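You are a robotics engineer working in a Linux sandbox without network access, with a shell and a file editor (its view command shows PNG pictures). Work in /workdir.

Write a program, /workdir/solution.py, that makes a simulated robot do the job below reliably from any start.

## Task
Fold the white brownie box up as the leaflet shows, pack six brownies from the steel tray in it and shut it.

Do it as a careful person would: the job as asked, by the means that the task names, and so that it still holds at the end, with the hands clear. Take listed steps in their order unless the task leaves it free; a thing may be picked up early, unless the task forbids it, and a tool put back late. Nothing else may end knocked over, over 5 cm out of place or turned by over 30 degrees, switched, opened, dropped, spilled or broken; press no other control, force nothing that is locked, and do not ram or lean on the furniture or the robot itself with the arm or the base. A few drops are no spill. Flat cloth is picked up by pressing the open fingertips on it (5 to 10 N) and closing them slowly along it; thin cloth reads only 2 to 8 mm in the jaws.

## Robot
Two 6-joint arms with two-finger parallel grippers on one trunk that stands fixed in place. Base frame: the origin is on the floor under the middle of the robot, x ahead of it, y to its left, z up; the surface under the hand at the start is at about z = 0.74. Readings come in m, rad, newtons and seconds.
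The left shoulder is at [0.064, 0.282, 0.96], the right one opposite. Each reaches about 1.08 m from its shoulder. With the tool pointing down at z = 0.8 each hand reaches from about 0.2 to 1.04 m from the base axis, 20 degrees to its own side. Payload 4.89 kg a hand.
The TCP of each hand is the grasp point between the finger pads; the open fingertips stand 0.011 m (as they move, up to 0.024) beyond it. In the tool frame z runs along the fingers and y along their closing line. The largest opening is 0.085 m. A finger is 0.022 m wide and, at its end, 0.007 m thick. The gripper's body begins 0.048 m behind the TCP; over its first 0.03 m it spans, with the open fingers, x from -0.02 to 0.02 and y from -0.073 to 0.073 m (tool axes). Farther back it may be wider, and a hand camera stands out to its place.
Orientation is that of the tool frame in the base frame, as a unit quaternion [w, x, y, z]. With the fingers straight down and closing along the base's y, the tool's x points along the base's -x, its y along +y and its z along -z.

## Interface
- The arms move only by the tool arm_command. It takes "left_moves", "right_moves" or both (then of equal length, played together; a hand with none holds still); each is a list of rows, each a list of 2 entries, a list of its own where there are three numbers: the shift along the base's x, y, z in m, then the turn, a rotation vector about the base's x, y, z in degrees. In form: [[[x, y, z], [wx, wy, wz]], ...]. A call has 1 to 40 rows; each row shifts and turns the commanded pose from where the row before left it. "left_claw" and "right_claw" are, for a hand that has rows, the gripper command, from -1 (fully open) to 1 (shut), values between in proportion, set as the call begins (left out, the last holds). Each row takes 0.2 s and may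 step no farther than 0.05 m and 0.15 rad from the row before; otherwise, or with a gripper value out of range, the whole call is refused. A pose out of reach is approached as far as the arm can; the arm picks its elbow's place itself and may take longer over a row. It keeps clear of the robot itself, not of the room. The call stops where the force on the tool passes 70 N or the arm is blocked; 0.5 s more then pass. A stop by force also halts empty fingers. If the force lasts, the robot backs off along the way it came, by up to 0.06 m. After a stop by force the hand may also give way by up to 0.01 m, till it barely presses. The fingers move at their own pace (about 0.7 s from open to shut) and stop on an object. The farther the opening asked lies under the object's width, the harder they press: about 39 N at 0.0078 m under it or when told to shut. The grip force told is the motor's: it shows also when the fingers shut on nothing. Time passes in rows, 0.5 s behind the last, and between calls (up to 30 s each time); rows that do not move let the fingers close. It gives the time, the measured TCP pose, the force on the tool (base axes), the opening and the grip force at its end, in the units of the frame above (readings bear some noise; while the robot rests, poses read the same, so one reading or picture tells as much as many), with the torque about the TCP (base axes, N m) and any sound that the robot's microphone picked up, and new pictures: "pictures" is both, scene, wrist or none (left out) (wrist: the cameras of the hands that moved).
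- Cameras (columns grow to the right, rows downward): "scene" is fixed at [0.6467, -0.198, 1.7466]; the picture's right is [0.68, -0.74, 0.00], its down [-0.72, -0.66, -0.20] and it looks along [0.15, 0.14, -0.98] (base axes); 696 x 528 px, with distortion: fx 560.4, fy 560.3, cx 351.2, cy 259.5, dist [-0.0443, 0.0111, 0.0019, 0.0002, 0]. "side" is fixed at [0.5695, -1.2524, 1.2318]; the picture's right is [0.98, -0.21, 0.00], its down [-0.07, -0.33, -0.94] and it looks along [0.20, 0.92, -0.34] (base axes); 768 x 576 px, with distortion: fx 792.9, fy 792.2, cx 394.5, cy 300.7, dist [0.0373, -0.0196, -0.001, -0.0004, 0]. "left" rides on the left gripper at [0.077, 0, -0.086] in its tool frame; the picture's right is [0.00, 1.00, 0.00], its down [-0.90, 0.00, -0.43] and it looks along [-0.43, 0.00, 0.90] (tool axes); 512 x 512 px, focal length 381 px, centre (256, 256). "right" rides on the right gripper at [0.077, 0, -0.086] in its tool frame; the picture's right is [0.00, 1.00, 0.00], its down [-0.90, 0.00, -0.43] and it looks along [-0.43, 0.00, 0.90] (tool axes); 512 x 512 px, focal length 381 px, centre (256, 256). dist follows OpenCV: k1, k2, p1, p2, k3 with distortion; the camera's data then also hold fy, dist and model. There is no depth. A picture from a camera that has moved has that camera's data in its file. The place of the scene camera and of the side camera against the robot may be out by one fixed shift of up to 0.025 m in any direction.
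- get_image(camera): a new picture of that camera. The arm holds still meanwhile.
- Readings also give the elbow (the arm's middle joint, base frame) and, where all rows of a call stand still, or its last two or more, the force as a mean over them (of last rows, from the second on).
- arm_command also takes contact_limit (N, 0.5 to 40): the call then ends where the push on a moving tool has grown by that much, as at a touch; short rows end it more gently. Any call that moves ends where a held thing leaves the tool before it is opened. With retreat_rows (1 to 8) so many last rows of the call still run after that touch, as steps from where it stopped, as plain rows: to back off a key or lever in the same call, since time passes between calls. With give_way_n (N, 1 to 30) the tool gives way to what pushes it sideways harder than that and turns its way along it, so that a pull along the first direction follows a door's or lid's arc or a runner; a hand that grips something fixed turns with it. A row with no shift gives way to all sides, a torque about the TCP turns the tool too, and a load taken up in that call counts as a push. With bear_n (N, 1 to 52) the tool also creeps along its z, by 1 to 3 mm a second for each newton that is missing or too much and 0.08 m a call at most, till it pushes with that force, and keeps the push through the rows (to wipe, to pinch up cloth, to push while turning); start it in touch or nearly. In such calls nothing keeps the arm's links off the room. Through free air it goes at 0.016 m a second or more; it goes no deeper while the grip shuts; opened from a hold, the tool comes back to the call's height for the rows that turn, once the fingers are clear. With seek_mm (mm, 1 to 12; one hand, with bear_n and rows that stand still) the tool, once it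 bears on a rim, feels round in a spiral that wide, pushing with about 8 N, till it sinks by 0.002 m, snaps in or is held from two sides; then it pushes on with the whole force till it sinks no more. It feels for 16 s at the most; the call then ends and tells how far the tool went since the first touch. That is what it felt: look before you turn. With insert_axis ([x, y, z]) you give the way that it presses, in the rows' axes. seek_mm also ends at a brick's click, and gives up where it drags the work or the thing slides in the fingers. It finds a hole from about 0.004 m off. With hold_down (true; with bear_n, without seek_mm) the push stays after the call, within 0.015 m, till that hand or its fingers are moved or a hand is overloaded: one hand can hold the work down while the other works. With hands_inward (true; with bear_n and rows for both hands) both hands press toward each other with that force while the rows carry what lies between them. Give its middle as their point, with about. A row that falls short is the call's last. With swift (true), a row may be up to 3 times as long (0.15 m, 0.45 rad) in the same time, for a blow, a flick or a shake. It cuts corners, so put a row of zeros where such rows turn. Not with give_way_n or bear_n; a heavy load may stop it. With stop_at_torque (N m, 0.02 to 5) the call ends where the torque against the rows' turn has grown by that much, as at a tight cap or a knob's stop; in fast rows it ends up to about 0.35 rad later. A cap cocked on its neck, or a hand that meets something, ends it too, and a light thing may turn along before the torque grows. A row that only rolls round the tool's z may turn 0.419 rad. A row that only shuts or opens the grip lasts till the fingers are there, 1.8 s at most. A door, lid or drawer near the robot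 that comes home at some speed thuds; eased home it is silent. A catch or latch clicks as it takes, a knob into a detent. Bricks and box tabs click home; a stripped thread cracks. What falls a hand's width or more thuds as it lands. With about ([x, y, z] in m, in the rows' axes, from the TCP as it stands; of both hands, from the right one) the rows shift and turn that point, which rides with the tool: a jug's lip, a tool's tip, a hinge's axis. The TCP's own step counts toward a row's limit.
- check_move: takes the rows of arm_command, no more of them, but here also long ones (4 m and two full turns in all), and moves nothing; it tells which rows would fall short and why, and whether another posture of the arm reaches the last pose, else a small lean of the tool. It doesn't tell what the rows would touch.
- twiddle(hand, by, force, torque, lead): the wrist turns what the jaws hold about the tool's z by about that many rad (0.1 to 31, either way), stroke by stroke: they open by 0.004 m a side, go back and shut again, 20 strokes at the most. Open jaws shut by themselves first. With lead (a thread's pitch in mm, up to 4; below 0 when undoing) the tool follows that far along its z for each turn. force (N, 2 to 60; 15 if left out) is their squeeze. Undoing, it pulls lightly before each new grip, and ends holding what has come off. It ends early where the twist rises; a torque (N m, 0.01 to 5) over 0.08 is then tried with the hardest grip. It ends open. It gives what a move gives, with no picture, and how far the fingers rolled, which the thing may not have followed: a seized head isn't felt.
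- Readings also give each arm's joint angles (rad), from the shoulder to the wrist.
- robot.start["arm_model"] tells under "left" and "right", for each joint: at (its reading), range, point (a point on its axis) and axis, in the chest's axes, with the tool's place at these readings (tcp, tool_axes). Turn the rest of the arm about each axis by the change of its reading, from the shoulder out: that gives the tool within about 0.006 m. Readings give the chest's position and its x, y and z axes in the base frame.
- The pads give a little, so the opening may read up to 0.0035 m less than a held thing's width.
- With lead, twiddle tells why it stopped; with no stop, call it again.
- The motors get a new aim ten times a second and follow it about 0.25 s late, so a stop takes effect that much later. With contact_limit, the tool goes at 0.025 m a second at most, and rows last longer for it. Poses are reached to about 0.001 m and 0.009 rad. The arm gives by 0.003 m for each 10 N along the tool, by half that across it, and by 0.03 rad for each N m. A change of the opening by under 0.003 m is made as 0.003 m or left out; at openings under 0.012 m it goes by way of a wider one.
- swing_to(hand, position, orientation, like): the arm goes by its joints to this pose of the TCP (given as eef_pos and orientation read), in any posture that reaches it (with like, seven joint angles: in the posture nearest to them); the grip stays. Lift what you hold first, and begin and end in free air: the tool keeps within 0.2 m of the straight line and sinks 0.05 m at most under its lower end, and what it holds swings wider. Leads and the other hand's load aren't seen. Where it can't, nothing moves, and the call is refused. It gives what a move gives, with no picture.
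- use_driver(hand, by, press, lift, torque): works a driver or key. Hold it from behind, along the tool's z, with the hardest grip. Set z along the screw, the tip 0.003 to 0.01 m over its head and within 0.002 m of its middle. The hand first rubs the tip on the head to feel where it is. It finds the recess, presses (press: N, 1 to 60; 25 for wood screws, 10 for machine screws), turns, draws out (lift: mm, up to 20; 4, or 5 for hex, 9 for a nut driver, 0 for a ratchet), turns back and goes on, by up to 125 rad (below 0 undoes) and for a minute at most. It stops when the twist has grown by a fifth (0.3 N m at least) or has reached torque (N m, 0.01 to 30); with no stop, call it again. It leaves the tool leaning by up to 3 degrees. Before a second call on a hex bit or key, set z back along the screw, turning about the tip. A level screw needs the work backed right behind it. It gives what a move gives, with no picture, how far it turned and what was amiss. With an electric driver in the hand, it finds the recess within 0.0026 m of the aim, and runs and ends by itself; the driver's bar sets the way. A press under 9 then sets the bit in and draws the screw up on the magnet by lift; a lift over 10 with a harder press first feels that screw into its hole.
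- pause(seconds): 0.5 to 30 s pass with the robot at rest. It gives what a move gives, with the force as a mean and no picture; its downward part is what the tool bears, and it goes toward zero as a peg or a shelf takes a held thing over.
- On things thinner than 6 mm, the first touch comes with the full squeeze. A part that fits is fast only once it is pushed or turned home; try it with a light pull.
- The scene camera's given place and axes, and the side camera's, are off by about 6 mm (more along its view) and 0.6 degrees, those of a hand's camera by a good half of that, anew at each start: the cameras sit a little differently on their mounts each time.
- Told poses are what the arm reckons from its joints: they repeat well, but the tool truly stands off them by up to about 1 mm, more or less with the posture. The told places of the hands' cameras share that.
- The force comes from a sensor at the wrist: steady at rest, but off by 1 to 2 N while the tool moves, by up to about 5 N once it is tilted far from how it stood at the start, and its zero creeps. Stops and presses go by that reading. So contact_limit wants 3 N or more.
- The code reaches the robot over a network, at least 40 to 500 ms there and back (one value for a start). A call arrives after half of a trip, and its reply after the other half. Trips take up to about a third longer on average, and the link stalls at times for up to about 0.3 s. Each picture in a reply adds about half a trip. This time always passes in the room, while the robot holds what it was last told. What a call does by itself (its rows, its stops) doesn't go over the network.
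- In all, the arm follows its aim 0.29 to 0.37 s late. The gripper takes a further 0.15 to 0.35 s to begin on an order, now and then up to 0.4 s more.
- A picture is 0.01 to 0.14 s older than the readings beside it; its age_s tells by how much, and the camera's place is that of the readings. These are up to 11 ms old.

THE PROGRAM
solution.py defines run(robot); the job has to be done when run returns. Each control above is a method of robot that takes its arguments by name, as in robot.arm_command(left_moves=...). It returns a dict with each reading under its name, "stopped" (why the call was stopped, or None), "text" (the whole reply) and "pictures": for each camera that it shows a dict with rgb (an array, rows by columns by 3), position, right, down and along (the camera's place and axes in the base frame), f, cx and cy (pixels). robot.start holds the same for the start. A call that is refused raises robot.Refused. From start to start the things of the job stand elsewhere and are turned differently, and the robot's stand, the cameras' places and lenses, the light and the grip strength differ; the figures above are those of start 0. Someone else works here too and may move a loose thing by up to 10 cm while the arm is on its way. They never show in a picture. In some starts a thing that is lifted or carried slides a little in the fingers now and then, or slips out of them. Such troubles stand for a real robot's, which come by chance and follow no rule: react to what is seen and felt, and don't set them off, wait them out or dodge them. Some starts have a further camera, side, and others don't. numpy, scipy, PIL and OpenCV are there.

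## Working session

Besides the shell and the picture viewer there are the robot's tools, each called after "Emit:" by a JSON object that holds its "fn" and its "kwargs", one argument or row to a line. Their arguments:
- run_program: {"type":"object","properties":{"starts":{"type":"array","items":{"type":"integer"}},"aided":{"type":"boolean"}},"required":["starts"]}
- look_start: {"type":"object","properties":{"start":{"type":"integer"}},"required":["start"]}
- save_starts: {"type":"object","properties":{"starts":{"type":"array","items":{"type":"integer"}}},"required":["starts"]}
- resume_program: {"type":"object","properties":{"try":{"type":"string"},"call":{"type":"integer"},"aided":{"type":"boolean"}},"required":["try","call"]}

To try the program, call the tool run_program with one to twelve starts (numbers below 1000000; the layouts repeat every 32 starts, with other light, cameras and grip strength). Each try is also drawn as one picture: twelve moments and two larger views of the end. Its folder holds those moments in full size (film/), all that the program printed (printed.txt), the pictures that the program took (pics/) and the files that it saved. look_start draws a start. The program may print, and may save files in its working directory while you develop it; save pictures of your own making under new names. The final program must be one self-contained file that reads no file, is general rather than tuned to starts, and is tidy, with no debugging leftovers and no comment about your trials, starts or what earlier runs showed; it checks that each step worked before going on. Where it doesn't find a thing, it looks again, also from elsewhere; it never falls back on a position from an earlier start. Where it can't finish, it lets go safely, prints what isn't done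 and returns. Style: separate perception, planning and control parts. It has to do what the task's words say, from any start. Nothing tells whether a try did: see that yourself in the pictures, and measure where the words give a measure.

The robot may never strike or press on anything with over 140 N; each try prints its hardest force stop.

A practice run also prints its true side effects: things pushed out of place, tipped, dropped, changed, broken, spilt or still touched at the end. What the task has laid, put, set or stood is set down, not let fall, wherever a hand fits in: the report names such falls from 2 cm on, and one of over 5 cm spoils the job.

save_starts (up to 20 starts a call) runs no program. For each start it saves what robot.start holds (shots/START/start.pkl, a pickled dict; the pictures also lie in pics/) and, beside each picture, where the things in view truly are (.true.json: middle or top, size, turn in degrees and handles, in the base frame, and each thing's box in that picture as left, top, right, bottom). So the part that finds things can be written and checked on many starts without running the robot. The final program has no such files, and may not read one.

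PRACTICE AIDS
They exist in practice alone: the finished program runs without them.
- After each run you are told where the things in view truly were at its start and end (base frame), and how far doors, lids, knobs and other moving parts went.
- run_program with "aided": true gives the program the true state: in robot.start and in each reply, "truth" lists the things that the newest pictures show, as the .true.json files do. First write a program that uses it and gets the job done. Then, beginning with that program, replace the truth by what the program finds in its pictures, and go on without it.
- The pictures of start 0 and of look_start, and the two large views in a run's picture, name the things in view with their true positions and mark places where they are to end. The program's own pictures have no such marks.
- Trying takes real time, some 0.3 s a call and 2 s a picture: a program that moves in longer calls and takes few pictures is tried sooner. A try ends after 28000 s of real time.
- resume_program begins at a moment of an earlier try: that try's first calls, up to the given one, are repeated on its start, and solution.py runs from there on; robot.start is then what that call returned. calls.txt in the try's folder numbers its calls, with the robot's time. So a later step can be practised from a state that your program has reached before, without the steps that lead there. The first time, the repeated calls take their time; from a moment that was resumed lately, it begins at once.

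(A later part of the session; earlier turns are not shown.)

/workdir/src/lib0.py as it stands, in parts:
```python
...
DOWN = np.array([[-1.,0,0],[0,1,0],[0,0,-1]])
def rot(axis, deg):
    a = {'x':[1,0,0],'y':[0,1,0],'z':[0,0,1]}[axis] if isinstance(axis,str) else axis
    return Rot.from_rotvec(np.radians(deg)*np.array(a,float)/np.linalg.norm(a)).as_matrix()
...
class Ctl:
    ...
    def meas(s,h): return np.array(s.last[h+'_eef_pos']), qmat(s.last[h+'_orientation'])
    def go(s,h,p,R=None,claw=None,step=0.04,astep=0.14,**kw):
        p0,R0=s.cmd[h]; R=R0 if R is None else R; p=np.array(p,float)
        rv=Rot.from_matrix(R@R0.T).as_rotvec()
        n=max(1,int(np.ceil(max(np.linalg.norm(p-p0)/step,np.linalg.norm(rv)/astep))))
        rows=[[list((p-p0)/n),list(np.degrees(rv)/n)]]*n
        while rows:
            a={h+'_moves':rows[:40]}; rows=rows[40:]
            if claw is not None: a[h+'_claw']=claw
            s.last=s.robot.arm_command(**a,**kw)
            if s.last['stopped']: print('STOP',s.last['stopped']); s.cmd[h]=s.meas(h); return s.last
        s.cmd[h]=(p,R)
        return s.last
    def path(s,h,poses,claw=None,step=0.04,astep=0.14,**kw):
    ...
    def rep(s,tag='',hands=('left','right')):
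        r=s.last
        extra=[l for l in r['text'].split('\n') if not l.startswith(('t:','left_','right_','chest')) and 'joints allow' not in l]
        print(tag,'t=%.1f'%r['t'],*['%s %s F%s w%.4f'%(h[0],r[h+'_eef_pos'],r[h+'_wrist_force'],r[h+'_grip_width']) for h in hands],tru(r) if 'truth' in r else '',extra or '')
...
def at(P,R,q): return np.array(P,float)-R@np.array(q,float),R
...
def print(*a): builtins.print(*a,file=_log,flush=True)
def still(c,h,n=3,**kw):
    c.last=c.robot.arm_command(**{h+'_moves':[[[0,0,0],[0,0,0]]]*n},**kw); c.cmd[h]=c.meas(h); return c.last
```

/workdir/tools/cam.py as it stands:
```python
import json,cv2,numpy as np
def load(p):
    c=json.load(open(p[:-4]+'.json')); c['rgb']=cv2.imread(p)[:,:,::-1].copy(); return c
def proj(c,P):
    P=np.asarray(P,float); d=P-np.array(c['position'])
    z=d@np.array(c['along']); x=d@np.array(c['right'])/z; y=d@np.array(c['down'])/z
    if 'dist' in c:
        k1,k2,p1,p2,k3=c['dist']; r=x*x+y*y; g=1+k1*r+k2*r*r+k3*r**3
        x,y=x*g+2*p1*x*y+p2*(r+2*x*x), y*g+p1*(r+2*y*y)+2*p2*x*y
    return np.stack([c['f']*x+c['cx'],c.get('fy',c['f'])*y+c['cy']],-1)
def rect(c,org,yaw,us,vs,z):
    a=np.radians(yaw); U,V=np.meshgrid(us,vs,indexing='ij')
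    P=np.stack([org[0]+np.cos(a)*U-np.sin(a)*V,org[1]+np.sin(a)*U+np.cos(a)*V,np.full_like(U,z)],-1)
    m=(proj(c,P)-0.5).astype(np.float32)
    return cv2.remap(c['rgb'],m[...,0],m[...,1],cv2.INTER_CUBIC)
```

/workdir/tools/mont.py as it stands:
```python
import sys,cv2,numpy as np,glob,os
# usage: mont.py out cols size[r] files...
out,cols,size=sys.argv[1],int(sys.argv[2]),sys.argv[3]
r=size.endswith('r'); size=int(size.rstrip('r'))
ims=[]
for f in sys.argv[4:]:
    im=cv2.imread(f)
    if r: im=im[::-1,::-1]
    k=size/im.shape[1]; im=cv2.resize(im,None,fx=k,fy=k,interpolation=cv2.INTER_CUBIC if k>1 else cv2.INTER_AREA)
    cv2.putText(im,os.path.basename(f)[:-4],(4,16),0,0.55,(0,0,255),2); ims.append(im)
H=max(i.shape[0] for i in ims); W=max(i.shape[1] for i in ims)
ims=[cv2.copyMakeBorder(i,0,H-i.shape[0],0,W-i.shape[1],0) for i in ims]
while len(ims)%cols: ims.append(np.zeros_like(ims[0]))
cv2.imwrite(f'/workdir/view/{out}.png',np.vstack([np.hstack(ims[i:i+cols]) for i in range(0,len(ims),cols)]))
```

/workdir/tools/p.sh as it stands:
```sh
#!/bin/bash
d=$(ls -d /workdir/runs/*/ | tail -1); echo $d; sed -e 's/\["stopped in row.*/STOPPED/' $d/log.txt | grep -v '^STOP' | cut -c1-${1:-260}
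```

```bash
cd /workdir; head -8 runs/007_start0/calls.txt; cat >> src/lib0.py <<'E'
def ang(c,n): return [x['now'] for x in c.last['truth'] if x['name']=='white brownie box '+n][0]
E
cat src/lib0.py > solution.py; cat >> solution.py <<'E'
def run(robot):
    c=Ctl(robot); c.rep('begin')
    R=DOWN
    p=c.meas('right')[0]
    def arc(a,r): return p+[0.052-r*np.cos(np.radians(a)),0,r*np.sin(np.radians(a))]
    rows=[[[0,0,0],[0,0,0]]]*4
    A=[0,2,4,6,8,10,12,15,18,21,24,27,30]
    rows+=[[list(arc(b,0.052)-arc(a,0.052)),[0,0,0]] for a,b in zip(A,A[1:])]
    c.last=robot.arm_command(right_moves=rows,bear_n=12,insert_axis=[1,0,0]); c.cmd['right']=c.meas('right'); c.rep('lift')
    c.last=robot.pause(seconds=1); c.rep('wait')
    robot.get_image(camera='side')
    if ang(c,'right side')<10: return
    for a in (40,50,60):
        c.go('right',arc(a,0.049),step=0.003); c.rep('arc%d'%a,['right'])
    for a in (75,90,120,150):
        c.go('right',arc(a-15,0.04),step=0.005)
        c.go('right',arc(a,0.04),step=0.005); c.last=robot.pause(seconds=0.6); c.rep('arc%d'%a,['right'])
        c.path('right',[(arc(a-k,0.04),R) for k in (10,)],step=0.005); c.last=robot.pause(seconds=0.6); c.rep('back10',['right'])
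        c.path('right',[(arc(a-k,0.04),R) for k in (20,30,40,50)],step=0.005); c.rep('back',['right'])
    robot.get_image(camera='side')
    c.last=robot.pause(seconds=5); c.rep('wait')
    print(time.time()-_t0)
E
```

```text
1 1.6 s arm_command
2 5.4 s arm_command
3 7.4 s arm_command
4 10.2 s arm_command
5 12.2 s arm_command
6 13.2 s arm_command
7 15.9 s arm_command
8 17.3 s arm_command
```

Emit:
{"fn": "resume_program", "kwargs": {
  "try": "007_start0",
  "call": 7,
  "aided": true
}}

```text
start 0: the program ran to its end; ended at 22 s after 3 calls; force stops 0; side effects: brownie box is still touched; picture: runs/008_start0/film.png
truly, at the start (base frame, m): white brownie box middle [0.817, -0.154, 0.741], turned -179.0 degrees; brownie middle [0.82, 0.176, 0.753], turned -90.0 degrees; white brownie box inside top [0.817, -0.155, 0.743], turned -179.0 degrees; brownie middle [0.888, 0.173, 0.753], turned -93.0 degrees; brownie middle [0.752, 0.18, 0.753], turned -96.0 degrees; brownie middle [0.817, 0.116, 0.753], turned -96.0 degrees; brownie middle [0.749, 0.12, 0.753], turned -93.0 degrees; brownie middle [0.885, 0.113, 0.753], turned -90.0 degrees; white brownie box right back ear middle [0.705, -0.272, 0.741], turned to 0.0 degrees (shut 90.0, open 0.0); white brownie box right side middle [0.704, -0.155, 0.741], turned to 0.0 degrees (shut 90.0, open 0.0); white brownie box right lid wing middle [0.717, -0.389, 0.741], turned to 0.0 degrees (shut 90.0, open 0.0); white brownie box back wall middle [0.818, -0.272, 0.741], turned to -0.0 degrees (shut 90.0, open 0.0); steel tray middle [0.818, 0.146, 0.745], turned -93.0 degrees; white brownie box right front ear middle [0.703, -0.037, 0.741], turned to -0.0 degrees (shut 90.0, open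 0.0); white brownie box lid middle [0.82, -0.385, 0.741], turned to 0.0 degrees (shut 90.0, open 0.0); white brownie box front wall middle [0.816, -0.035, 0.741], turned to -0.0 degrees (shut 90.0, open 0.0)
truly, at the end (base frame, m): white brownie box middle [0.821, -0.154, 0.741], turned -179.0 degrees; brownie middle [0.82, 0.176, 0.753], turned -90.0 degrees; white brownie box inside top [0.821, -0.156, 0.743], turned -179.0 degrees; brownie middle [0.888, 0.173, 0.753], turned -93.0 degrees; brownie middle [0.752, 0.18, 0.753], turned -96.0 degrees; brownie middle [0.817, 0.116, 0.753], turned -96.0 degrees; brownie middle [0.749, 0.12, 0.753], turned -93.0 degrees; brownie middle [0.885, 0.113, 0.753], turned -90.0 degrees; white brownie box right side middle [0.708, -0.157, 0.742], turned to 0.0 degrees (shut 90.0, open 0.0); white brownie box front wall middle [0.818, -0.036, 0.742], turned to 0.0 degrees (shut 90.0, open 0.0); white brownie box wall top middle [0.817, -0.006, 0.742], turned to -0.0 degrees (shut 90.0, open 0.0); white brownie box left front ear middle [0.931, -0.034, 0.742], turned to 0.0 degrees (shut 90.0, open 0.0); white brownie box right back ear middle [0.711, -0.274, 0.742], turned to 0.0 degrees (shut 90.0, open 0.0); white brownie box left side middle [0.934, -0.151, 0.742], turned to 0.0 degrees (shut 90.0, open 0.0); white brownie box inner wall middle [0.817, 0.024, 0.742], turned to -0.0 degrees (shut 90.0, open 0.0); white brownie box right front ear middle [0.705, -0.039, 0.742], turned to 0.0 degrees (shut 90.0, open 0.0)
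truly, parts that move: white brownie box right back ear turns from 90 (shut) to 0 (open) degrees: 0 at the start, 0 to 0 on the way, 0 at the end; white brownie box right side turns from 90 (shut) to 0 (open) degrees: 0 at the start, 0 to 0 on the way, 0 at the end; white brownie box right lid wing turns from 90 (shut) to 0 (open) degrees: 0 at the start, 0 to 0 on the way, 0 at the end; white brownie box back wall turns from 90 (shut) to 0 (open) degrees: -0 at the start, -0 to -0 on the way, -0 at the end; white brownie box right front ear turns from 90 (shut) to 0 (open) degrees: -0 at the start, -0 to -0 on the way, 0 at the end; white brownie box lid turns from 90 (shut) to 0 (open) degrees: 0 at the start, 0 to 0 on the way, 0 at the end; white brownie box front wall turns from 90 (shut) to 0 (open) degrees: -0 at the start, -0 to -0 on the way, 0 at the end; white brownie box lid flap turns from 90 (shut) to 0 (open) degrees: 0 at the start, 0 to 0 on the way, 0 at the end
```

```bash
cd /workdir; tools/p.sh 400 | grep -v '^\(left_\|right_\|chest\)'
```

```text
/workdir/runs/008_start0/
begin t=15.9 l [0.8433, -0.088, 0.7672] F[-8.9, 3.1, 34.4] w0.0000 r [0.6677, -0.1803, 0.7639] F[-2.6, 0.1, 1.3] w0.0000 BOX [0.818, -0.154, 0.741] -179.0 0| STOPPED
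lift t=19.9 l [0.8453, -0.0878, 0.7672] F[-3.6, 2.7, 34.3] w0.0000 r [0.6899, -0.1794, 0.7899] F[-0.2, -0.1, -0.3] w0.0000 BOX [0.821, -0.154, 0.741] -179.0 0| 
wait t=21.5 l [0.8453, -0.0878, 0.7672] F[-3.4, 2.4, 34.4] w0.0000 r [0.6899, -0.1794, 0.7899] F[-0.1, -0.1, -0.1] w0.0000 BOX [0.821, -0.154, 0.741] -179.0 0| 
```

```bash
cd /workdir; cat src/lib0.py > solution.py; cat >> solution.py <<'E'
def run(robot):
    c=Ctl(robot)
    c.path('right',[([0.817,-0.22,0.85],DOWN),([0.817,-0.22,0.757],DOWN)],claw=-1)
    still(c,'right',3,bear_n=8); c.rep('press')
    c.last=robot.arm_command(right_moves=[[[-0.012,0,0],[0,0,0]]]*5,bear_n=8); c.cmd['right']=c.meas('right'); c.rep('drag')
    c.path('right',[([0.757,-0.22,0.8],DOWN),([0.58,-0.22,0.8],DOWN)]); c.rep('off')
    RL=rot('z',-60)@rot('y',-35)@DOWN
    c.path('left',[at([0.80,-0.10,0.85],RL,[0,0,.024]),at([0.80,-0.10,0.751],RL,[0,0,.024])],claw=1)
    still(c,'left',4,bear_n=25,hold_down=True,insert_axis=[0,0,-1]); c.rep('L press')
    piv=[x for x in c.last['truth'] if x['name'].endswith('box')][0]['centre']
    H=np.array([piv[0]-0.0865,-0.2,0.7415])
    q=[-0.011,0,0.024]
    def arc(a,r,tilt,off=0.0015):
        a=np.radians(a)
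        return at(H+[-r*np.cos(a)-off*np.sin(a),0,r*np.sin(a)-off*np.cos(a)],rot('y',-tilt)@DOWN,q)
    p,R=arc(-15,0.045,35)
    c.path('right',[(p+[-0.03,0,0.03],R),(p+[-0.03,0,0],R),(p,R)],claw=1,step=0.02); c.rep('under',['right'])
    def tl(a): return np.interp(a,[0,60,90],[35,10,0])
    cur=-15
    def to(a,tag):
        nonlocal cur
        n=int(abs(a-cur)/7.5)+1
        c.path('right',[arc(x,0.045,tl(x)) for x in np.linspace(cur,a,n+1)[1:]]+[arc(a,0.045,tl(a))]*4); cur=a; c.rep(tag+str(a),['right'])
    for a in (5,10,20,30): to(a,'fold')
    to(0,'back')
    robot.get_image(camera='side')
    for a in (60,90,120,150):
        to(a,'fold'); to(a-10,'back'); to(a-55,'back')
    robot.get_image(camera='side')
    c.last=robot.pause(seconds=5); c.rep('wait')
    print(time.time()-_t0)
E
```

```text
(no output)
```

Emit:
{"fn": "run_program", "kwargs": {
  "starts": [0],
  "aided": true
}}

```text
start 0: the program ran to its end; ended at 68 s after 27 calls; force stops 2, the hardest at 210 N; side effects: brownie box is still touched; picture: runs/009_start0/film.png
truly, at the start (base frame, m): white brownie box middle [0.817, -0.154, 0.741], turned -179.0 degrees; brownie middle [0.82, 0.176, 0.753], turned -90.0 degrees; white brownie box inside top [0.817, -0.155, 0.743], turned -179.0 degrees; brownie middle [0.888, 0.173, 0.753], turned -93.0 degrees; brownie middle [0.752, 0.18, 0.753], turned -96.0 degrees; brownie middle [0.817, 0.116, 0.753], turned -96.0 degrees; brownie middle [0.749, 0.12, 0.753], turned -93.0 degrees; brownie middle [0.885, 0.113, 0.753], turned -90.0 degrees; white brownie box right back ear middle [0.705, -0.272, 0.741], turned to 0.0 degrees (shut 90.0, open 0.0); white brownie box right side middle [0.704, -0.155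, 0.741], turned to 0.0 degrees (shut 90.0, open 0.0); white brownie box right lid wing middle [0.717, -0.389, 0.741], turned to 0.0 degrees (shut 90.0, open 0.0); white brownie box back wall middle [0.818, -0.272, 0.741], turned to -0.0 degrees (shut 90.0, open 0.0); steel tray middle [0.818, 0.146, 0.745], turned -93.0 degrees; white brownie box right front ear middle [0.703, -0.037, 0.741], turned to -0.0 degrees (shut 90.0, open 0.0); white brownie box lid middle [0.82, -0.385, 0.741], turned to 0.0 degrees (shut 90.0, open 0.0); white brownie box front wall middle [0.816, -0.035, 0.741], turned to -0.0 degrees (shut 90.0, open 0.0)
truly, at the end (base frame, m): white brownie box middle [0.771, -0.153, 0.741], turned 180.0 degrees; brownie middle [0.82, 0.176, 0.753], turned -90.0 degrees; white brownie box inside top [0.771, -0.154, 0.743], turned 180.0 degrees; brownie middle [0.888, 0.173, 0.753], turned -93.0 degrees; brownie middle [0.752, 0.18, 0.753], turned -96.0 degrees; brownie middle [0.817, 0.116, 0.753], turned -96.0 degrees; brownie middle [0.749, 0.12, 0.753], turned -93.0 degrees; brownie middle [0.885, 0.113, 0.753], turned -90.0 degrees; white brownie box front wall middle [0.771, -0.034, 0.741], turned to 0.0 degrees (shut 90.0, open 0.0); white brownie box right side middle [0.657, -0.152, 0.742], turned to 0.0 degrees (shut 90.0, open 0.0); white brownie box wall top middle [0.771, -0.004, 0.741], turned to 0.0 degrees (shut 90.0, open 0.0); white brownie box right back ear middle [0.657, -0.27, 0.742], turned to 0.0 degrees (shut 90.0, open 0.0); white brownie box left front ear middle [0.884, -0.035, 0.742], turned to 0.0 degrees (shut 90.0, open 0.0); white brownie box left side middle [0.884, -0.153, 0.742], turned to 0.0 degrees (shut 90.0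, open 0.0); white brownie box inner wall middle [0.771, 0.025, 0.741], turned to -0.0 degrees (shut 90.0, open 0.0); white brownie box back wall middle [0.77, -0.271, 0.741], turned to -0.0 degrees (shut 90.0, open 0.0)
truly, parts that move: white brownie box right back ear turns from 90 (shut) to 0 (open) degrees: 0 at the start, 0 to 0 on the way, 0 at the end; white brownie box right side turns from 90 (shut) to 0 (open) degrees: 0 at the start, 0 to 0 on the way, 0 at the end; white brownie box right lid wing turns from 90 (shut) to 0 (open) degrees: 0 at the start, 0 to 0 on the way, 0 at the end; white brownie box back wall turns from 90 (shut) to 0 (open) degrees: -0 at the start, -0 to -0 on the way, -0 at the end; white brownie box right front ear turns from 90 (shut) to 0 (open) degrees: -0 at the start, -0 to -0 on the way, 0 at the end; white brownie box lid turns from 90 (shut) to 0 (open) degrees: 0 at the start, 0 to 0 on the way, -0 at the end; white brownie box front wall turns from 90 (shut) to 0 (open) degrees: -0 at the start, -0 to -0 on the way, 0 at the end; white brownie box left back ear turns from 90 (shut) to 0 (open) degrees: 0 at the start, 0 to 0 on the way, 0 at the end
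```

```bash
cd /workdir; tools/p.sh 400 | grep -v '^\(left_\|right_\|chest\)'
```

```text
/workdir/runs/009_start0/
press t=4.0 l [0.7015, 0.3057, 1.0145] F[0.1, 0.1, 0.3] w0.0853 r [0.817, -0.2203, 0.7535] F[-4.0, -0.2, 11.9] w0.0857 BOX [0.817, -0.154, 0.741] -179.0 0| 
drag t=5.9 l [0.7018, 0.3057, 1.0143] F[-0.2, -0.1, 0.3] w0.0853 r [0.7599, -0.2194, 0.7534] F[3.4, 0.0, 7.6] w0.0857 BOX [0.768, -0.153, 0.741] -180.0 0| 
off t=8.1 l [0.7018, 0.3056, 1.0143] F[-0.2, 0.1, 0.2] w0.0853 r [0.5777, -0.2205, 0.7955] F[-0.1, -0.1, -0.1] w0.0853 BOX [0.768, -0.153, 0.742] -180.0 0| 
L press t=13.4 l [0.7933, -0.0878, 0.7673] F[-7.5, 2.9, 23.6] w0.0000 r [0.5766, -0.2205, 0.7959] F[0.3, -0.1, 0.0] w0.0853 BOX [0.768, -0.153, 0.741] -180.0 0| 
under t=15.9 r [0.5815, -0.2008, 0.7577] F[-11.1, -1.2, 7.9] w0.0000 BOX [0.769, -0.152, 0.741] -180.0 0| ['stops so far: 1, the hardest at 103 N', 'stopped in row 9 (right hand): the force on the tool passed its limit at 103 N (the readings are from after the stop); the commanded pose is now the measured one']
fold5 t=17.0 r [0.587, -0.2005, 0.7617] F[-8.0, -2.0, 4.8] w0.0000 BOX [0.77, -0.153, 0.741] 180.0 0| ['stops so far: 2, the hardest at 210 N', 'stopped in row 3 (right hand): the force on the tool passed its limit at 210 N (the readings are from after the stop); the commanded pose is now the measured one']
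fold10 t=18.9 r [0.6148, -0.1995, 0.7664] F[-8.9, 0.8, 10.4] w0.0000 BOX [0.77, -0.152, 0.741] 180.0 0| ['stops so far: 2, the hardest at 210 N']
fold20 t=21.0 r [0.6193, -0.1994, 0.7711] F[-2.6, 0.2, 0.6] w0.0000 BOX [0.77, -0.153, 0.741] 180.0 0| ['stops so far: 2, the hardest at 210 N']
fold30 t=23.0 r [0.6232, -0.2, 0.7798] F[-2.1, 0.1, 0.5] w0.0000 BOX [0.77, -0.153, 0.741] 180.0 0| ['stops so far: 2, the hardest at 210 N']
back0 t=25.6 r [0.6138, -0.1997, 0.7658] F[-7.6, -2.8, 30.0] w0.0000 BOX [0.77, -0.153, 0.741] 180.0 0| ['stops so far: 2, the hardest at 210 N']
fold60 t=29.3 r [0.6433, -0.1998, 0.8009] F[-0.9, 0.1, 0.1] w0.0000 BOX [0.77, -0.153, 0.741] 180.0 0| ['stops so far: 2, the hardest at 210 N']
back50 t=31.3 r [0.6358, -0.1996, 0.7949] F[-1.0, 0.3, 0.8] w0.0000 BOX [0.77, -0.153, 0.741] 180.0 0| ['stops so far: 2, the hardest at 210 N']
back5 t=34.3 r [0.6155, -0.1996, 0.7658] F[-3.7, 0.1, 21.5] w0.0000 BOX [0.77, -0.153, 0.741] 180.0 0| ['stops so far: 2, the hardest at 210 N']
fold90 t=38.3 r [0.6694, -0.2002, 0.8104] F[-0.3, 0.0, -0.1] w0.0000 BOX [0.77, -0.153, 0.741] 180.0 0| ['stops so far: 2, the hardest at 210 N']
back80 t=40.3 r [0.6605, -0.1999, 0.8083] F[-0.1, -0.1, 0.1] w0.0000 BOX [0.77, -0.153, 0.741] 180.0 0| ['stops so far: 2, the hardest at 210 N']
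back35 t=43.4 r [0.6261, -0.2003, 0.7838] F[-1.4, 0.1, 0.9] w0.0000 BOX [0.77, -0.153, 0.741] 180.0 0| ['stops so far: 2, the hardest at 210 N']
fold120 t=47.4 r [0.693, -0.1999, 0.8047] F[-0.1, 0.0, 0.1] w0.0000 BOX [0.77, -0.153, 0.741] 180.0 0| ['stops so far: 2, the hardest at 210 N']
back110 t=49.4 r [0.6859, -0.1995, 0.8075] F[0.3, -0.3, -0.4] w0.0000 BOX [0.77, -0.153, 0.741] 180.0 0| ['stops so far: 2, the hardest at 210 N']
back65 t=52.5 r [0.6473, -0.1998, 0.8033] F[-0.5, -0.3, 0.5] w0.0000 BOX [0.771, -0.153, 0.741] 180.0 0| ['stops so far: 2, the hardest at 210 N']
fold150 t=56.5 r [0.7097, -0.1999, 0.7882] F[-0.3, 0.1, 0.1] w0.0000 BOX [0.771, -0.153, 0.741] 180.0 0| ['stops so far: 2, the hardest at 210 N']
back140 t=58.5 r [0.7052, -0.1998, 0.7945] F[-0.1, 0.4, -0.1] w0.0000 BOX [0.771, -0.153, 0.741] 180.0 0| ['stops so far: 2, the hardest at 210 N']
back95 t=61.5 r [0.6738, -0.1998, 0.8094] F[-0.3, 0.2, 0.0] w0.0000 BOX [0.771, -0.153, 0.741] 180.0 0| ['stops so far: 2, the hardest at 210 N']
wait t=67.4 l [0.7951, -0.0872, 0.7678] F[-2.3, 1.2, 4.5] w0.0000 r [0.6738, -0.1998, 0.8094] F[-0.2, 0.0, -0.2] w0.0000 BOX [0.771, -0.153, 0.741] 180.0 0| ['stops so far: 2, the hardest at 210 N']
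112.78564715385437
```

```bash
cd /workdir; sed -i 's/\[\[\[-0.012,0,0\],\[0,0,0\]\]\]\*5,bear_n=8/[[[-0.0125,0,0],[0,0,0]]]*11,bear_n=8/; s/\[0.757,-0.22,0.8\]/[0.68,-0.22,0.8]/; s/\[0.58,-0.22,0.8\]/[0.5,-0.22,0.8]/; s/\[0.80,-0.10/[0.74,-0.10/g' solution.py; sed -i "s/if s.last\['stopped'\]: print('STOP',s.last\['stopped'\]);/if s.last['stopped']: print('STOP',s.last['stopped']); assert 'passed its limit' not in s.last['stopped'];/" solution.py src/lib0.py
```

```text
(no output)
```

Emit:
{"fn": "run_program", "kwargs": {
  "starts": [0],
  "aided": true
}}

```text
start 0: the program ran to its end; ended at 71 s after 27 calls; force stops 0; side effects: brownie box is still touched; brownie box right side is still touched; picture: runs/010_start0/film.png
truly, at the start (base frame, m): white brownie box middle [0.817, -0.154, 0.741], turned -179.0 degrees; brownie middle [0.82, 0.176, 0.753], turned -90.0 degrees; white brownie box inside top [0.817, -0.155, 0.743], turned -179.0 degrees; brownie middle [0.888, 0.173, 0.753], turned -93.0 degrees; brownie middle [0.752, 0.18, 0.753], turned -96.0 degrees; brownie middle [0.817, 0.116, 0.753], turned -96.0 degrees; brownie middle [0.749, 0.12, 0.753], turned -93.0 degrees; brownie middle [0.885, 0.113, 0.753], turned -90.0 degrees; white brownie box right back ear middle [0.705, -0.272, 0.741], turned to 0.0 degrees (shut 90.0, open 0.0); white brownie box right side middle [0.704, -0.155, 0.741], turned to 0.0 degrees (shut 90.0, open 0.0); white brownie box right lid wing middle [0.717, -0.389, 0.741], turned to 0.0 degrees (shut 90.0, open 0.0); white brownie box back wall middle [0.818, -0.272, 0.741], turned to -0.0 degrees (shut 90.0, open 0.0); steel tray middle [0.818, 0.146, 0.745], turned -93.0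 degrees; white brownie box right front ear middle [0.703, -0.037, 0.741], turned to -0.0 degrees (shut 90.0, open 0.0); white brownie box lid middle [0.82, -0.385, 0.741], turned to 0.0 degrees (shut 90.0, open 0.0); white brownie box front wall middle [0.816, -0.035, 0.741], turned to -0.0 degrees (shut 90.0, open 0.0)
truly, at the end (base frame, m): white brownie box middle [0.703, -0.155, 0.741], turned -179.0 degrees; brownie middle [0.82, 0.176, 0.753], turned -90.0 degrees; white brownie box inside top [0.703, -0.157, 0.743], turned -179.0 degrees; brownie middle [0.888, 0.173, 0.753], turned -93.0 degrees; brownie middle [0.752, 0.18, 0.753], turned -96.0 degrees; brownie middle [0.817, 0.116, 0.753], turned -96.0 degrees; brownie middle [0.749, 0.12, 0.753], turned -93.0 degrees; brownie middle [0.885, 0.113, 0.753], turned -90.0 degrees; white brownie box right side middle [0.614, -0.157, 0.768], turned to 86.1 degrees (shut 90.0, open 0.0); white brownie box front wall middle [0.7, -0.037, 0.741], turned to 0.0 degrees (shut 90.0, open 0.0); white brownie box right back ear middle [0.614, -0.275, 0.768], turned to -6.0 degrees (shut 90.0, open 0.0); white brownie box wall top middle [0.699, -0.007, 0.742], turned to -0.0 degrees (shut 90.0, open 0.0); white brownie box left front ear middle [0.813, -0.035, 0.742], turned to 0.0 degrees (shut 90.0, open 0.0); white brownie box left side middle [0.816, -0.152, 0.742], turned to 0.0 degrees (shut 90.0, open 0.0); white brownie box inner wall middle [0.698, 0.023, 0.742], turned to -0.0 degrees (shut 90.0, open 0.0); white brownie box right front ear middle [0.608, -0.04, 0.768], turned to -6.0 degrees (shut 90.0, open 0.0)
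truly, parts that move: white brownie box right back ear turns from 90 (shut) to 0 (open) degrees: 0 at the start, -19.5 to 0 on the way, -6 at the end; white brownie box right side turns from 90 (shut) to 0 (open) degrees: 0 at the start, 0 to 143.6 on the way, 86.1 at the end; white brownie box right lid wing turns from 90 (shut) to 0 (open) degrees: 0 at the start, 0 to 0 on the way, 0 at the end; white brownie box back wall turns from 90 (shut) to 0 (open) degrees: -0 at the start, -0 to -0 on the way, 0 at the end; white brownie box right front ear turns from 90 (shut) to 0 (open) degrees: -0 at the start, -19.5 to -0 on the way, -6 at the end; white brownie box lid turns from 90 (shut) to 0 (open) degrees: 0 at the start, 0 to 0 on the way, -0 at the end; white brownie box front wall turns from 90 (shut) to 0 (open) degrees: -0 at the start, -0 to -0 on the way, 0 at the end; white brownie box left back ear turns from 90 (shut) to 0 (open) degrees: 0 at the start, 0 to 0 on the way, 0 at the end
```

```bash
cd /workdir; tools/p.sh 200 | grep -v '^\(left_\|right_\|chest\)'
```

```text
/workdir/runs/010_start0/
press t=4.0 l [0.7016, 0.3056, 1.0144] F[-0.3, 0.3, 0.4] w0.0853 r [0.8173, -0.2199, 0.7535] F[-4.1, -0.6, 11.8] w0.0857 BOX [0.817, -0.153, 0.741] -179.0 0| 
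drag t=7.1 l [0.7019, 0.3055, 1.0142] F[0.0, -0.3, 0.2] w0.0853 r [0.6825, -0.2198, 0.7532] F[3.4, -0.2, 6.2] w0.0860 BOX [0.7, -0.153, 0.741] 180.0 0| 
off t=9.3 l [0.7019, 0.3054, 1.0142] F[0.1, -0.2, 0.4] w0.0853 r [0.497, -0.2203, 0.7961] F[-0.1, -0.3, -0.2] w0.0853 BOX [0.699, -0.153, 0.742] 180.0 0| 
L press t=14.6 l [0.7329, -0.088, 0.7677] F[-6.4, 3.2, 23.4] w0.0000 r [0.4967, -0.22, 0.7963] F[-0.1, 0.1, -0.3] w0.0853 BOX [0.699, -0.153, 0.741] 180.0 0| 
under t=17.2 r [0.5434, -0.2004, 0.7389] F[-3.1, 0.2, 0.9] w0.0000 BOX [0.699, -0.154, 0.741] 180.0 0| 
fold5 t=19.4 r [0.5418, -0.2004, 0.7541] F[-5.6, -0.4, -1.5] w0.0000 BOX [0.7, -0.154, 0.741] 180.0 0| rs=6 
fold10 t=21.2 r [0.5426, -0.2002, 0.7584] F[-5.0, -1.0, -2.5] w0.0000 BOX [0.7, -0.154, 0.741] -180.0 0| rs=9 
fold20 t=23.3 r [0.5452, -0.2005, 0.767] F[-5.2, -1.3, -3.2] w0.0000 BOX [0.7, -0.154, 0.742] -180.0 0| rs=16 
fold30 t=25.3 r [0.5493, -0.2011, 0.776] F[-6.6, -2.5, -2.6] w0.0000 BOX [0.701, -0.154, 0.741] -179.0 0| rs=25 
back0 t=27.9 r [0.5414, -0.2004, 0.7502] F[-3.1, -0.1, 1.3] w0.0000 BOX [0.701, -0.154, 0.741] -179.0 0| rs=10 
fold60 t=31.6 r [0.568, -0.2007, 0.7982] F[-7.8, -2.2, 1.8] w0.0000 BOX [0.702, -0.155, 0.741] -179.0 0| rs=50 
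back50 t=33.6 r [0.5615, -0.2004, 0.7919] F[-3.3, -1.6, -0.7] w0.0000 BOX [0.702, -0.155, 0.741] -179.0 0| rs=42 
back5 t=36.7 r [0.5425, -0.2003, 0.7545] F[-2.8, 0.2, 1.0] w0.0000 BOX [0.702, -0.155, 0.741] -179.0 0| rs=24 
fold90 t=40.7 r [0.5947, -0.1996, 0.8085] F[-4.1, 1.4, 1.3] w0.0000 BOX [0.703, -0.155, 0.741] -179.0 0| rs=79 
back80 t=42.8 r [0.587, -0.2, 0.8056] F[-2.4, -0.1, 0.5] w0.0000 BOX [0.703, -0.155, 0.741] -179.0 0| rs=71 
back35 t=45.8 r [0.5531, -0.2, 0.7815] F[-1.5, 0.0, 0.4] w0.0000 BOX [0.703, -0.155, 0.741] -179.0 0| rs=40 
fold120 t=49.8 r [0.6184, -0.2, 0.803] F[-3.6, 1.1, 3.4] w0.0000 BOX [0.703, -0.155, 0.741] -179.0 0| rs=110 
back110 t=51.8 r [0.6117, -0.2003, 0.8048] F[-2.6, -0.5, -1.0] w0.0000 BOX [0.703, -0.155, 0.741] -179.0 0| rs=100 
back65 t=55.8 r [0.5754, -0.1999, 0.8001] F[-1.4, 0.0, 0.7] w0.0000 BOX [0.703, -0.155, 0.741] -179.0 0| rs=59 
fold150 t=59.8 r [0.6366, -0.1998, 0.7889] F[-7.6, 0.5, 9.6] w0.0000 BOX [0.703, -0.155, 0.741] -179.0 0| rbe=-20 rfe=-20 rs=144 
back140 t=61.8 r [0.6333, -0.2, 0.7922] F[-1.1, 0.5, 3.7] w0.0000 BOX [0.703, -0.155, 0.741] -179.0 0| rbe=-8 rfe=-8 rs=137 
back95 t=64.8 r [0.6013, -0.2004, 0.8062] F[0.1, 0.0, -0.2] w0.0000 BOX [0.703, -0.155, 0.741] -179.0 0| rbe=-6 rfe=-6 rs=86 
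wait t=70.7 l [0.7347, -0.0881, 0.7673] F[0.4, 0.9, 24.9] w0.0000 r [0.6013, -0.2004, 0.8062] F[0.0, 0.0, -0.1] w0.0000 BOX [0.703, -0.155, 0.741] -179.0 0| rbe=-6 rfe=-6 rs=86 
132.66597032546997
```

```bash
cd /workdir; cat src/lib0.py > solution.py; cat >> solution.py <<'E'
def run(robot):
    c=Ctl(robot)
    H=np.array([0.703-0.0865,-0.2,0.7415])
    q=[-0.011,0,0.024]
    def arc(a,r,tilt,off=0.0015):
        a=np.radians(a)
        return at(H+[-r*np.cos(a)-off*np.sin(a),0,r*np.sin(a)-off*np.cos(a)],rot('y',-tilt)@DOWN,q)
    cur=90
    def to(a,tag):
        nonlocal cur
        n=int(abs(a-cur)/10)+1
        c.path('right',[arc(x,0.045,0) for x in np.linspace(cur,a,n+1)[1:]]+[arc(a,0.045,0)]*3); cur=a; c.rep(tag+str(a),['right'])
    to(50,'back')
    to(130,'fold')
    for k in range(2): c.last=robot.pause(seconds=6); c.rep('hold',['right'])
    to(50,'back')
    c.last=robot.pause(seconds=4); c.rep('wait',['right'])
    # back ear
    E=np.array([0.6135,-0.245,0.7415+0.018])
    def ear(a,r=0.04):
        a=np.radians(a); d=np.array([np.sin(a),-np.cos(a),0]); n=np.array([np.cos(a),np.sin(a),0])
        return at(E+r*d-n*(0.0015+0.011*abs(n[0])+0.007*abs(n[1])),DOWN,[0,0,0.024])
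    c.path('right',[ear(-25)])
    cur=-25
    for a in (90,20,140,50,175,70):
        n=int(abs(a-cur)/15)+1
        c.path('right',[ear(x) for x in np.linspace(cur,a,n+1)[1:]]+[ear(a)]*3); cur=a; c.rep('ear'+str(a),['right'])
    robot.get_image(camera='side')
    c.go('right',c.cmd['right'][0]+[0,0,0.1])
    R=rot('z',80)@DOWN
    c.go('right',[0.64,-0.93,1.09],R)
    for cl in (1,0,-1):
        c.path('right',[c.cmd['right']]*2,claw=cl); robot.get_image(camera='side')
    c.go('right',[0.64,-0.93,1.09],rot('z',-12)@DOWN,claw=1); robot.get_image(camera='side'); c.rep('end')
    print(time.time()-_t0)
E
```

```text
(no output)
```

Emit:
{"fn": "resume_program", "kwargs": {
  "try": "010_start0",
  "call": 26,
  "aided": true
}}

```text
start 0: the program ran to its end; ended at 126 s after 24 calls; force stops 0; side effects: brownie box is still touched; picture: runs/011_start0/film.png
truly, at the start (base frame, m): white brownie box middle [0.817, -0.154, 0.741], turned -179.0 degrees; brownie middle [0.82, 0.176, 0.753], turned -90.0 degrees; white brownie box inside top [0.817, -0.155, 0.743], turned -179.0 degrees; brownie middle [0.888, 0.173, 0.753], turned -93.0 degrees; brownie middle [0.752, 0.18, 0.753], turned -96.0 degrees; brownie middle [0.817, 0.116, 0.753], turned -96.0 degrees; brownie middle [0.749, 0.12, 0.753], turned -93.0 degrees; brownie middle [0.885, 0.113, 0.753], turned -90.0 degrees; white brownie box right back ear middle [0.705, -0.272, 0.741], turned to 0.0 degrees (shut 90.0, open 0.0); white brownie box right side middle [0.704, -0.155, 0.741], turned to 0.0 degrees (shut 90.0, open 0.0); white brownie box right lid wing middle [0.717, -0.389, 0.741], turned to 0.0 degrees (shut 90.0, open 0.0); white brownie box back wall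 middle [0.818, -0.272, 0.741], turned to -0.0 degrees (shut 90.0, open 0.0); steel tray middle [0.818, 0.146, 0.745], turned -93.0 degrees; white brownie box right front ear middle [0.703, -0.037, 0.741], turned to -0.0 degrees (shut 90.0, open 0.0); white brownie box lid middle [0.82, -0.385, 0.741], turned to 0.0 degrees (shut 90.0, open 0.0); white brownie box front wall middle [0.816, -0.035, 0.741], turned to -0.0 degrees (shut 90.0, open 0.0)
truly, at the end (base frame, m): white brownie box middle [0.703, -0.155, 0.741], turned -178.0 degrees; brownie middle [0.82, 0.176, 0.753], turned -90.0 degrees; white brownie box inside top [0.703, -0.157, 0.743], turned -178.0 degrees; brownie middle [0.888, 0.173, 0.753], turned -93.0 degrees; brownie middle [0.752, 0.18, 0.753], turned -96.0 degrees; brownie middle [0.817, 0.116, 0.753], turned -96.0 degrees; brownie middle [0.749, 0.12, 0.753], turned -93.0 degrees; brownie middle [0.885, 0.113, 0.753], turned -90.0 degrees; white brownie box front wall middle [0.7, -0.037, 0.741], turned to 0.0 degrees (shut 90.0, open 0.0); white brownie box wall top middle [0.699, -0.007, 0.742], turned to -0.0 degrees (shut 90.0, open 0.0); white brownie box left front ear middle [0.813, -0.034, 0.742], turned to 0.0 degrees (shut 90.0, open 0.0); white brownie box left side middle [0.816, -0.152, 0.742], turned to 0.0 degrees (shut 90.0, open 0.0); white brownie box inner wall middle [0.698, 0.023, 0.742], turned to -0.0 degrees (shut 90.0, open 0.0); white brownie box right front ear middle [0.601, -0.04, 0.765], turned to -6.0 degrees (shut 90.0, open 0.0); white brownie box right side middle [0.607, -0.157, 0.767], turned to 70.2 degrees (shut 90.0, open 0.0); white brownie box right back ear middle [0.637, -0.244, 0.776], turned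 to 91.0 degrees (shut 90.0, open 0.0)
truly, parts that move: white brownie box right back ear turns from 90 (shut) to 0 (open) degrees: 0 at the start, -19.5 to 171.6 on the way, 91 at the end; white brownie box right side turns from 90 (shut) to 0 (open) degrees: 0 at the start, 0 to 143.6 on the way, 70.2 at the end; white brownie box right lid wing turns from 90 (shut) to 0 (open) degrees: 0 at the start, 0 to 0 on the way, 0 at the end; white brownie box back wall turns from 90 (shut) to 0 (open) degrees: -0 at the start, -0 to -0 on the way, 0 at the end; white brownie box right front ear turns from 90 (shut) to 0 (open) degrees: -0 at the start, -19.5 to -0 on the way, -6 at the end; white brownie box lid turns from 90 (shut) to 0 (open) degrees: 0 at the start, 0 to 0 on the way, -0 at the end; white brownie box front wall turns from 90 (shut) to 0 (open) degrees: -0 at the start, -0 to -0 on the way, 0 at the end; white brownie box left back ear turns from 90 (shut) to 0 (open) degrees: 0 at the start, 0 to 0 on the way, 0 at the end
```

```bash
cd /workdir; tools/p.sh 200; cd runs/011*/pics; python3 /workdir/tools/mont.py a 3 600 $(ls *side.png | tail -5)
```

```text
/workdir/runs/011_start0/
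back50 t=67.5 r [0.5751, -0.1996, 0.7994] F[0.0, 0.3, 0.2] w0.0000 BOX [0.703, -0.155, 0.741] -179.0 0| rbe=-6 rfe=-6 rs=77 
fold130 t=70.7 r [0.6329, -0.1996, 0.8016] F[-2.7, 0.0, 0.9] w0.0000 BOX [0.703, -0.155, 0.741] -179.0 0| rbe=-6 rfe=-6 rs=128 
hold t=77.3 r [0.633, -0.1996, 0.8016] F[-2.7, -0.2, 0.9] w0.0000 BOX [0.703, -0.155, 0.741] -179.0 0| rbe=-6 rfe=-6 rs=128 
hold t=84.0 r [0.633, -0.1997, 0.8016] F[-2.5, -0.3, 0.8] w0.0000 BOX [0.703, -0.155, 0.741] -179.0 0| rbe=-6 rfe=-6 rs=128 
back50 t=87.2 r [0.5751, -0.1994, 0.7995] F[-0.3, 0.0, -0.1] w0.0000 BOX [0.703, -0.155, 0.741] -179.0 0| rbe=-6 rfe=-6 rs=77 
wait t=91.8 r [0.5751, -0.1994, 0.7995] F[-0.4, 0.0, 0.0] w0.0000 BOX [0.703, -0.155, 0.741] -179.0 0| rbe=-6 rfe=-6 rs=77 
ear90 t=96.1 r [0.6533, -0.254, 0.7838] F[-0.9, -0.7, 0.1] w0.0000 BOX [0.703, -0.155, 0.741] -178.0 0| rbe=100 rs=92 
ear20 t=98.5 r [0.6143, -0.2874, 0.7839] F[-0.1, 0.0, 0.1] w0.0000 BOX [0.703, -0.155, 0.741] -178.0 0| rbe=51 
ear140 t=101.7 r [0.6504, -0.2234, 0.7833] F[0.4, -1.1, 0.1] w0.0000 BOX [0.703, -0.155, 0.741] -178.0 0| rbe=139 rs=76 
ear50 t=104.6 r [0.6354, -0.2814, 0.7835] F[-0.3, 0.1, -0.1] w0.0000 BOX [0.703, -0.155, 0.741] -178.0 0| rbe=73 
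ear175 t=107.8 r [0.6301, -0.2062, 0.7839] F[0.4, 0.2, 0.2] w0.0000 BOX [0.703, -0.155, 0.741] -178.0 0| rbe=172 rs=70 
ear70 t=110.8 r [0.6468, -0.2699, 0.7838] F[-0.3, 0.2, -0.2] w0.0000 BOX [0.703, -0.155, 0.741] -178.0 0| rbe=91 rs=70 
end t=126.1 l [0.7344, -0.0882, 0.7673] F[0.4, 1.3, 24.2] w0.0000 r [0.6401, -0.9305, 1.0906] F[-0.2, 0.0, -0.1] w0.0000 BOX [0.703, -0.155, 0.741] -178.0 0| rbe=91 rfe=-6 rs=70 
231.94419598579407
```

View /workdir/view/a.png

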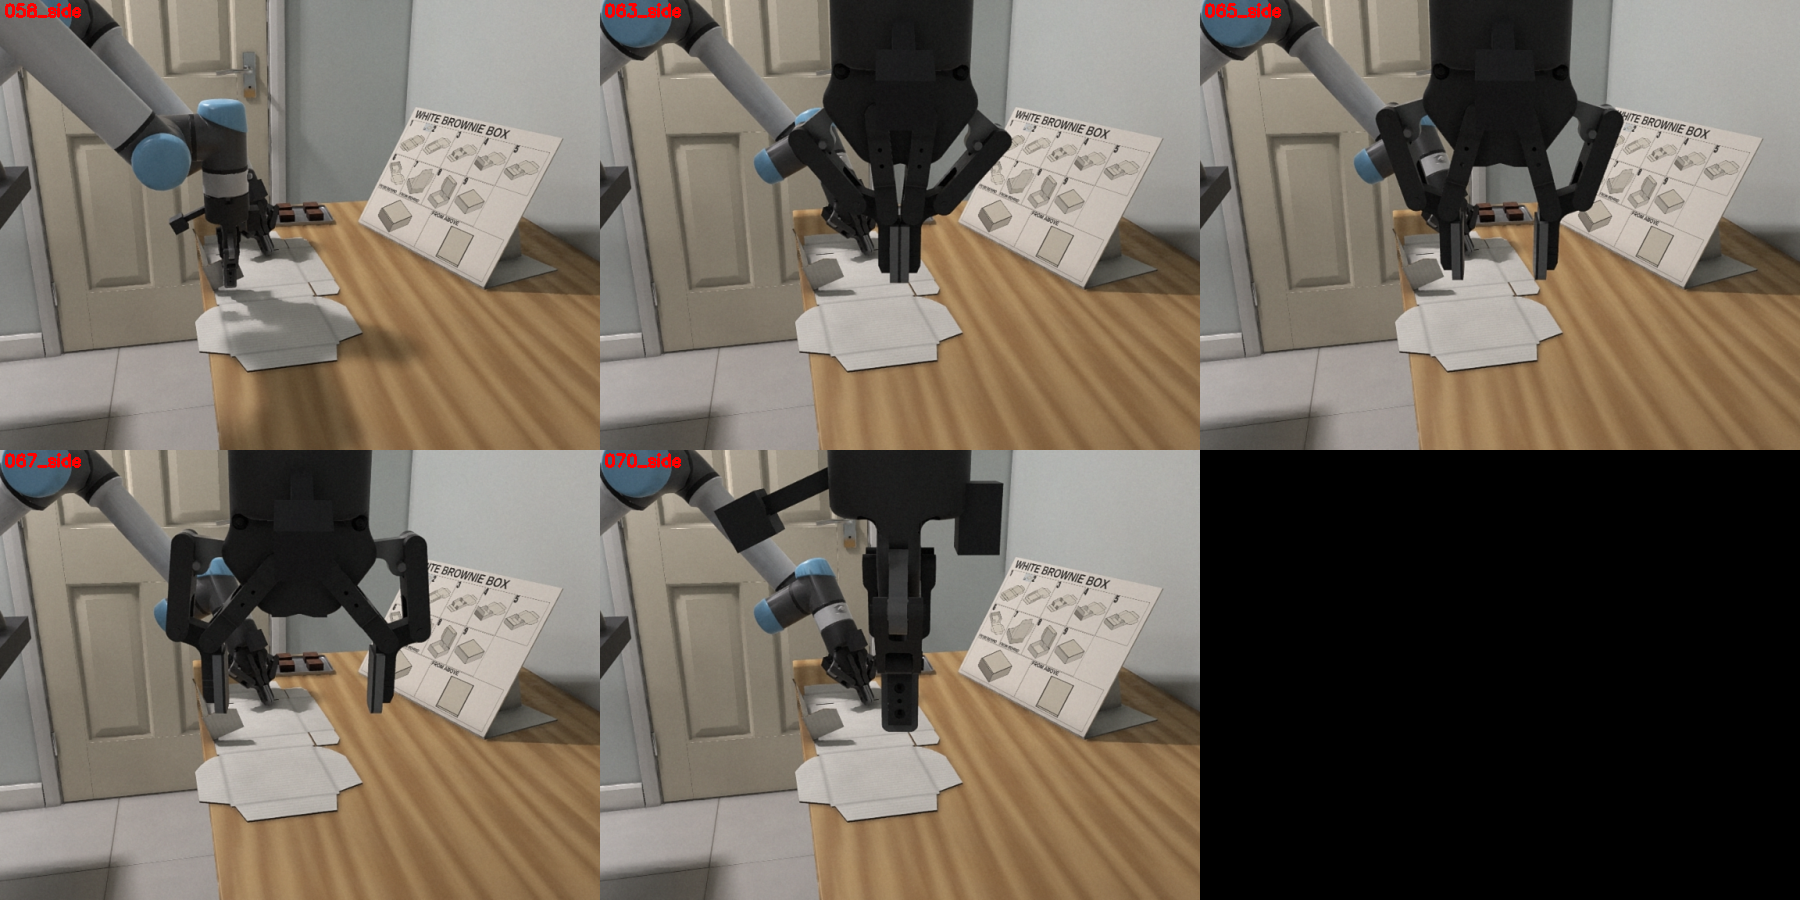

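```bash
cd /workdir
python3 - <<'E'
import cv2,numpy as np
ims=[]
for s in range(32):
  for h in ('right','left'):
    im=cv2.resize(cv2.imread(f'shots/{s}/pics/000_{h}.png'),(150,150),interpolation=cv2.INTER_AREA); cv2.putText(im,str(s),(4,14),0,0.5,(0,0,255),1); ims.append(im)
ims+=[ims[0]*0]*8
cv2.imwrite('view/a.png',np.vstack([np.hstack(ims[12*i:12*i+12]) for i in range(6)]))
import sys; sys.path.insert(0,'tools')
from cam import *
import glob
fs=sorted(glob.glob('runs/011_start0/pics/*side.png'))[-4:]
o=[]
for f,yaw,ax in zip(fs,(80,80,80,-12),'yyyx'):
    c=load(f); a=np.radians(yaw); d=np.array([-np.sin(a),np.cos(a),0]) if ax=='y' else -np.array([np.cos(a),np.sin(a),0])
    Z,S=np.meshgrid(np.arange(0.13,-0.04,-0.0004),np.arange(-0.09,0.09,0.0004),indexing='ij')
    P=np.array([0.6401,-0.9305,1.0906])+S[...,None]*d+Z[...,None]*[0,0,1]
    m=proj(c,P).astype(np.float32); im=cv2.remap(c['rgb'],m[...,0],m[...,1],cv2.INTER_LINEAR)[:,:,::-1]
    im=(255*(im/255.)**0.6).astype(np.uint8).copy()
    for i in range(0,450,25):
        for j in range(0,425,25): cv2.circle(im,(i,j),2 if (i==225 or j==325) else 1,(0,0,255),-1)
    o.append(im)
cv2.imwrite('view/b.png',np.hstack(o))
E
```

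```text
(no output)
```

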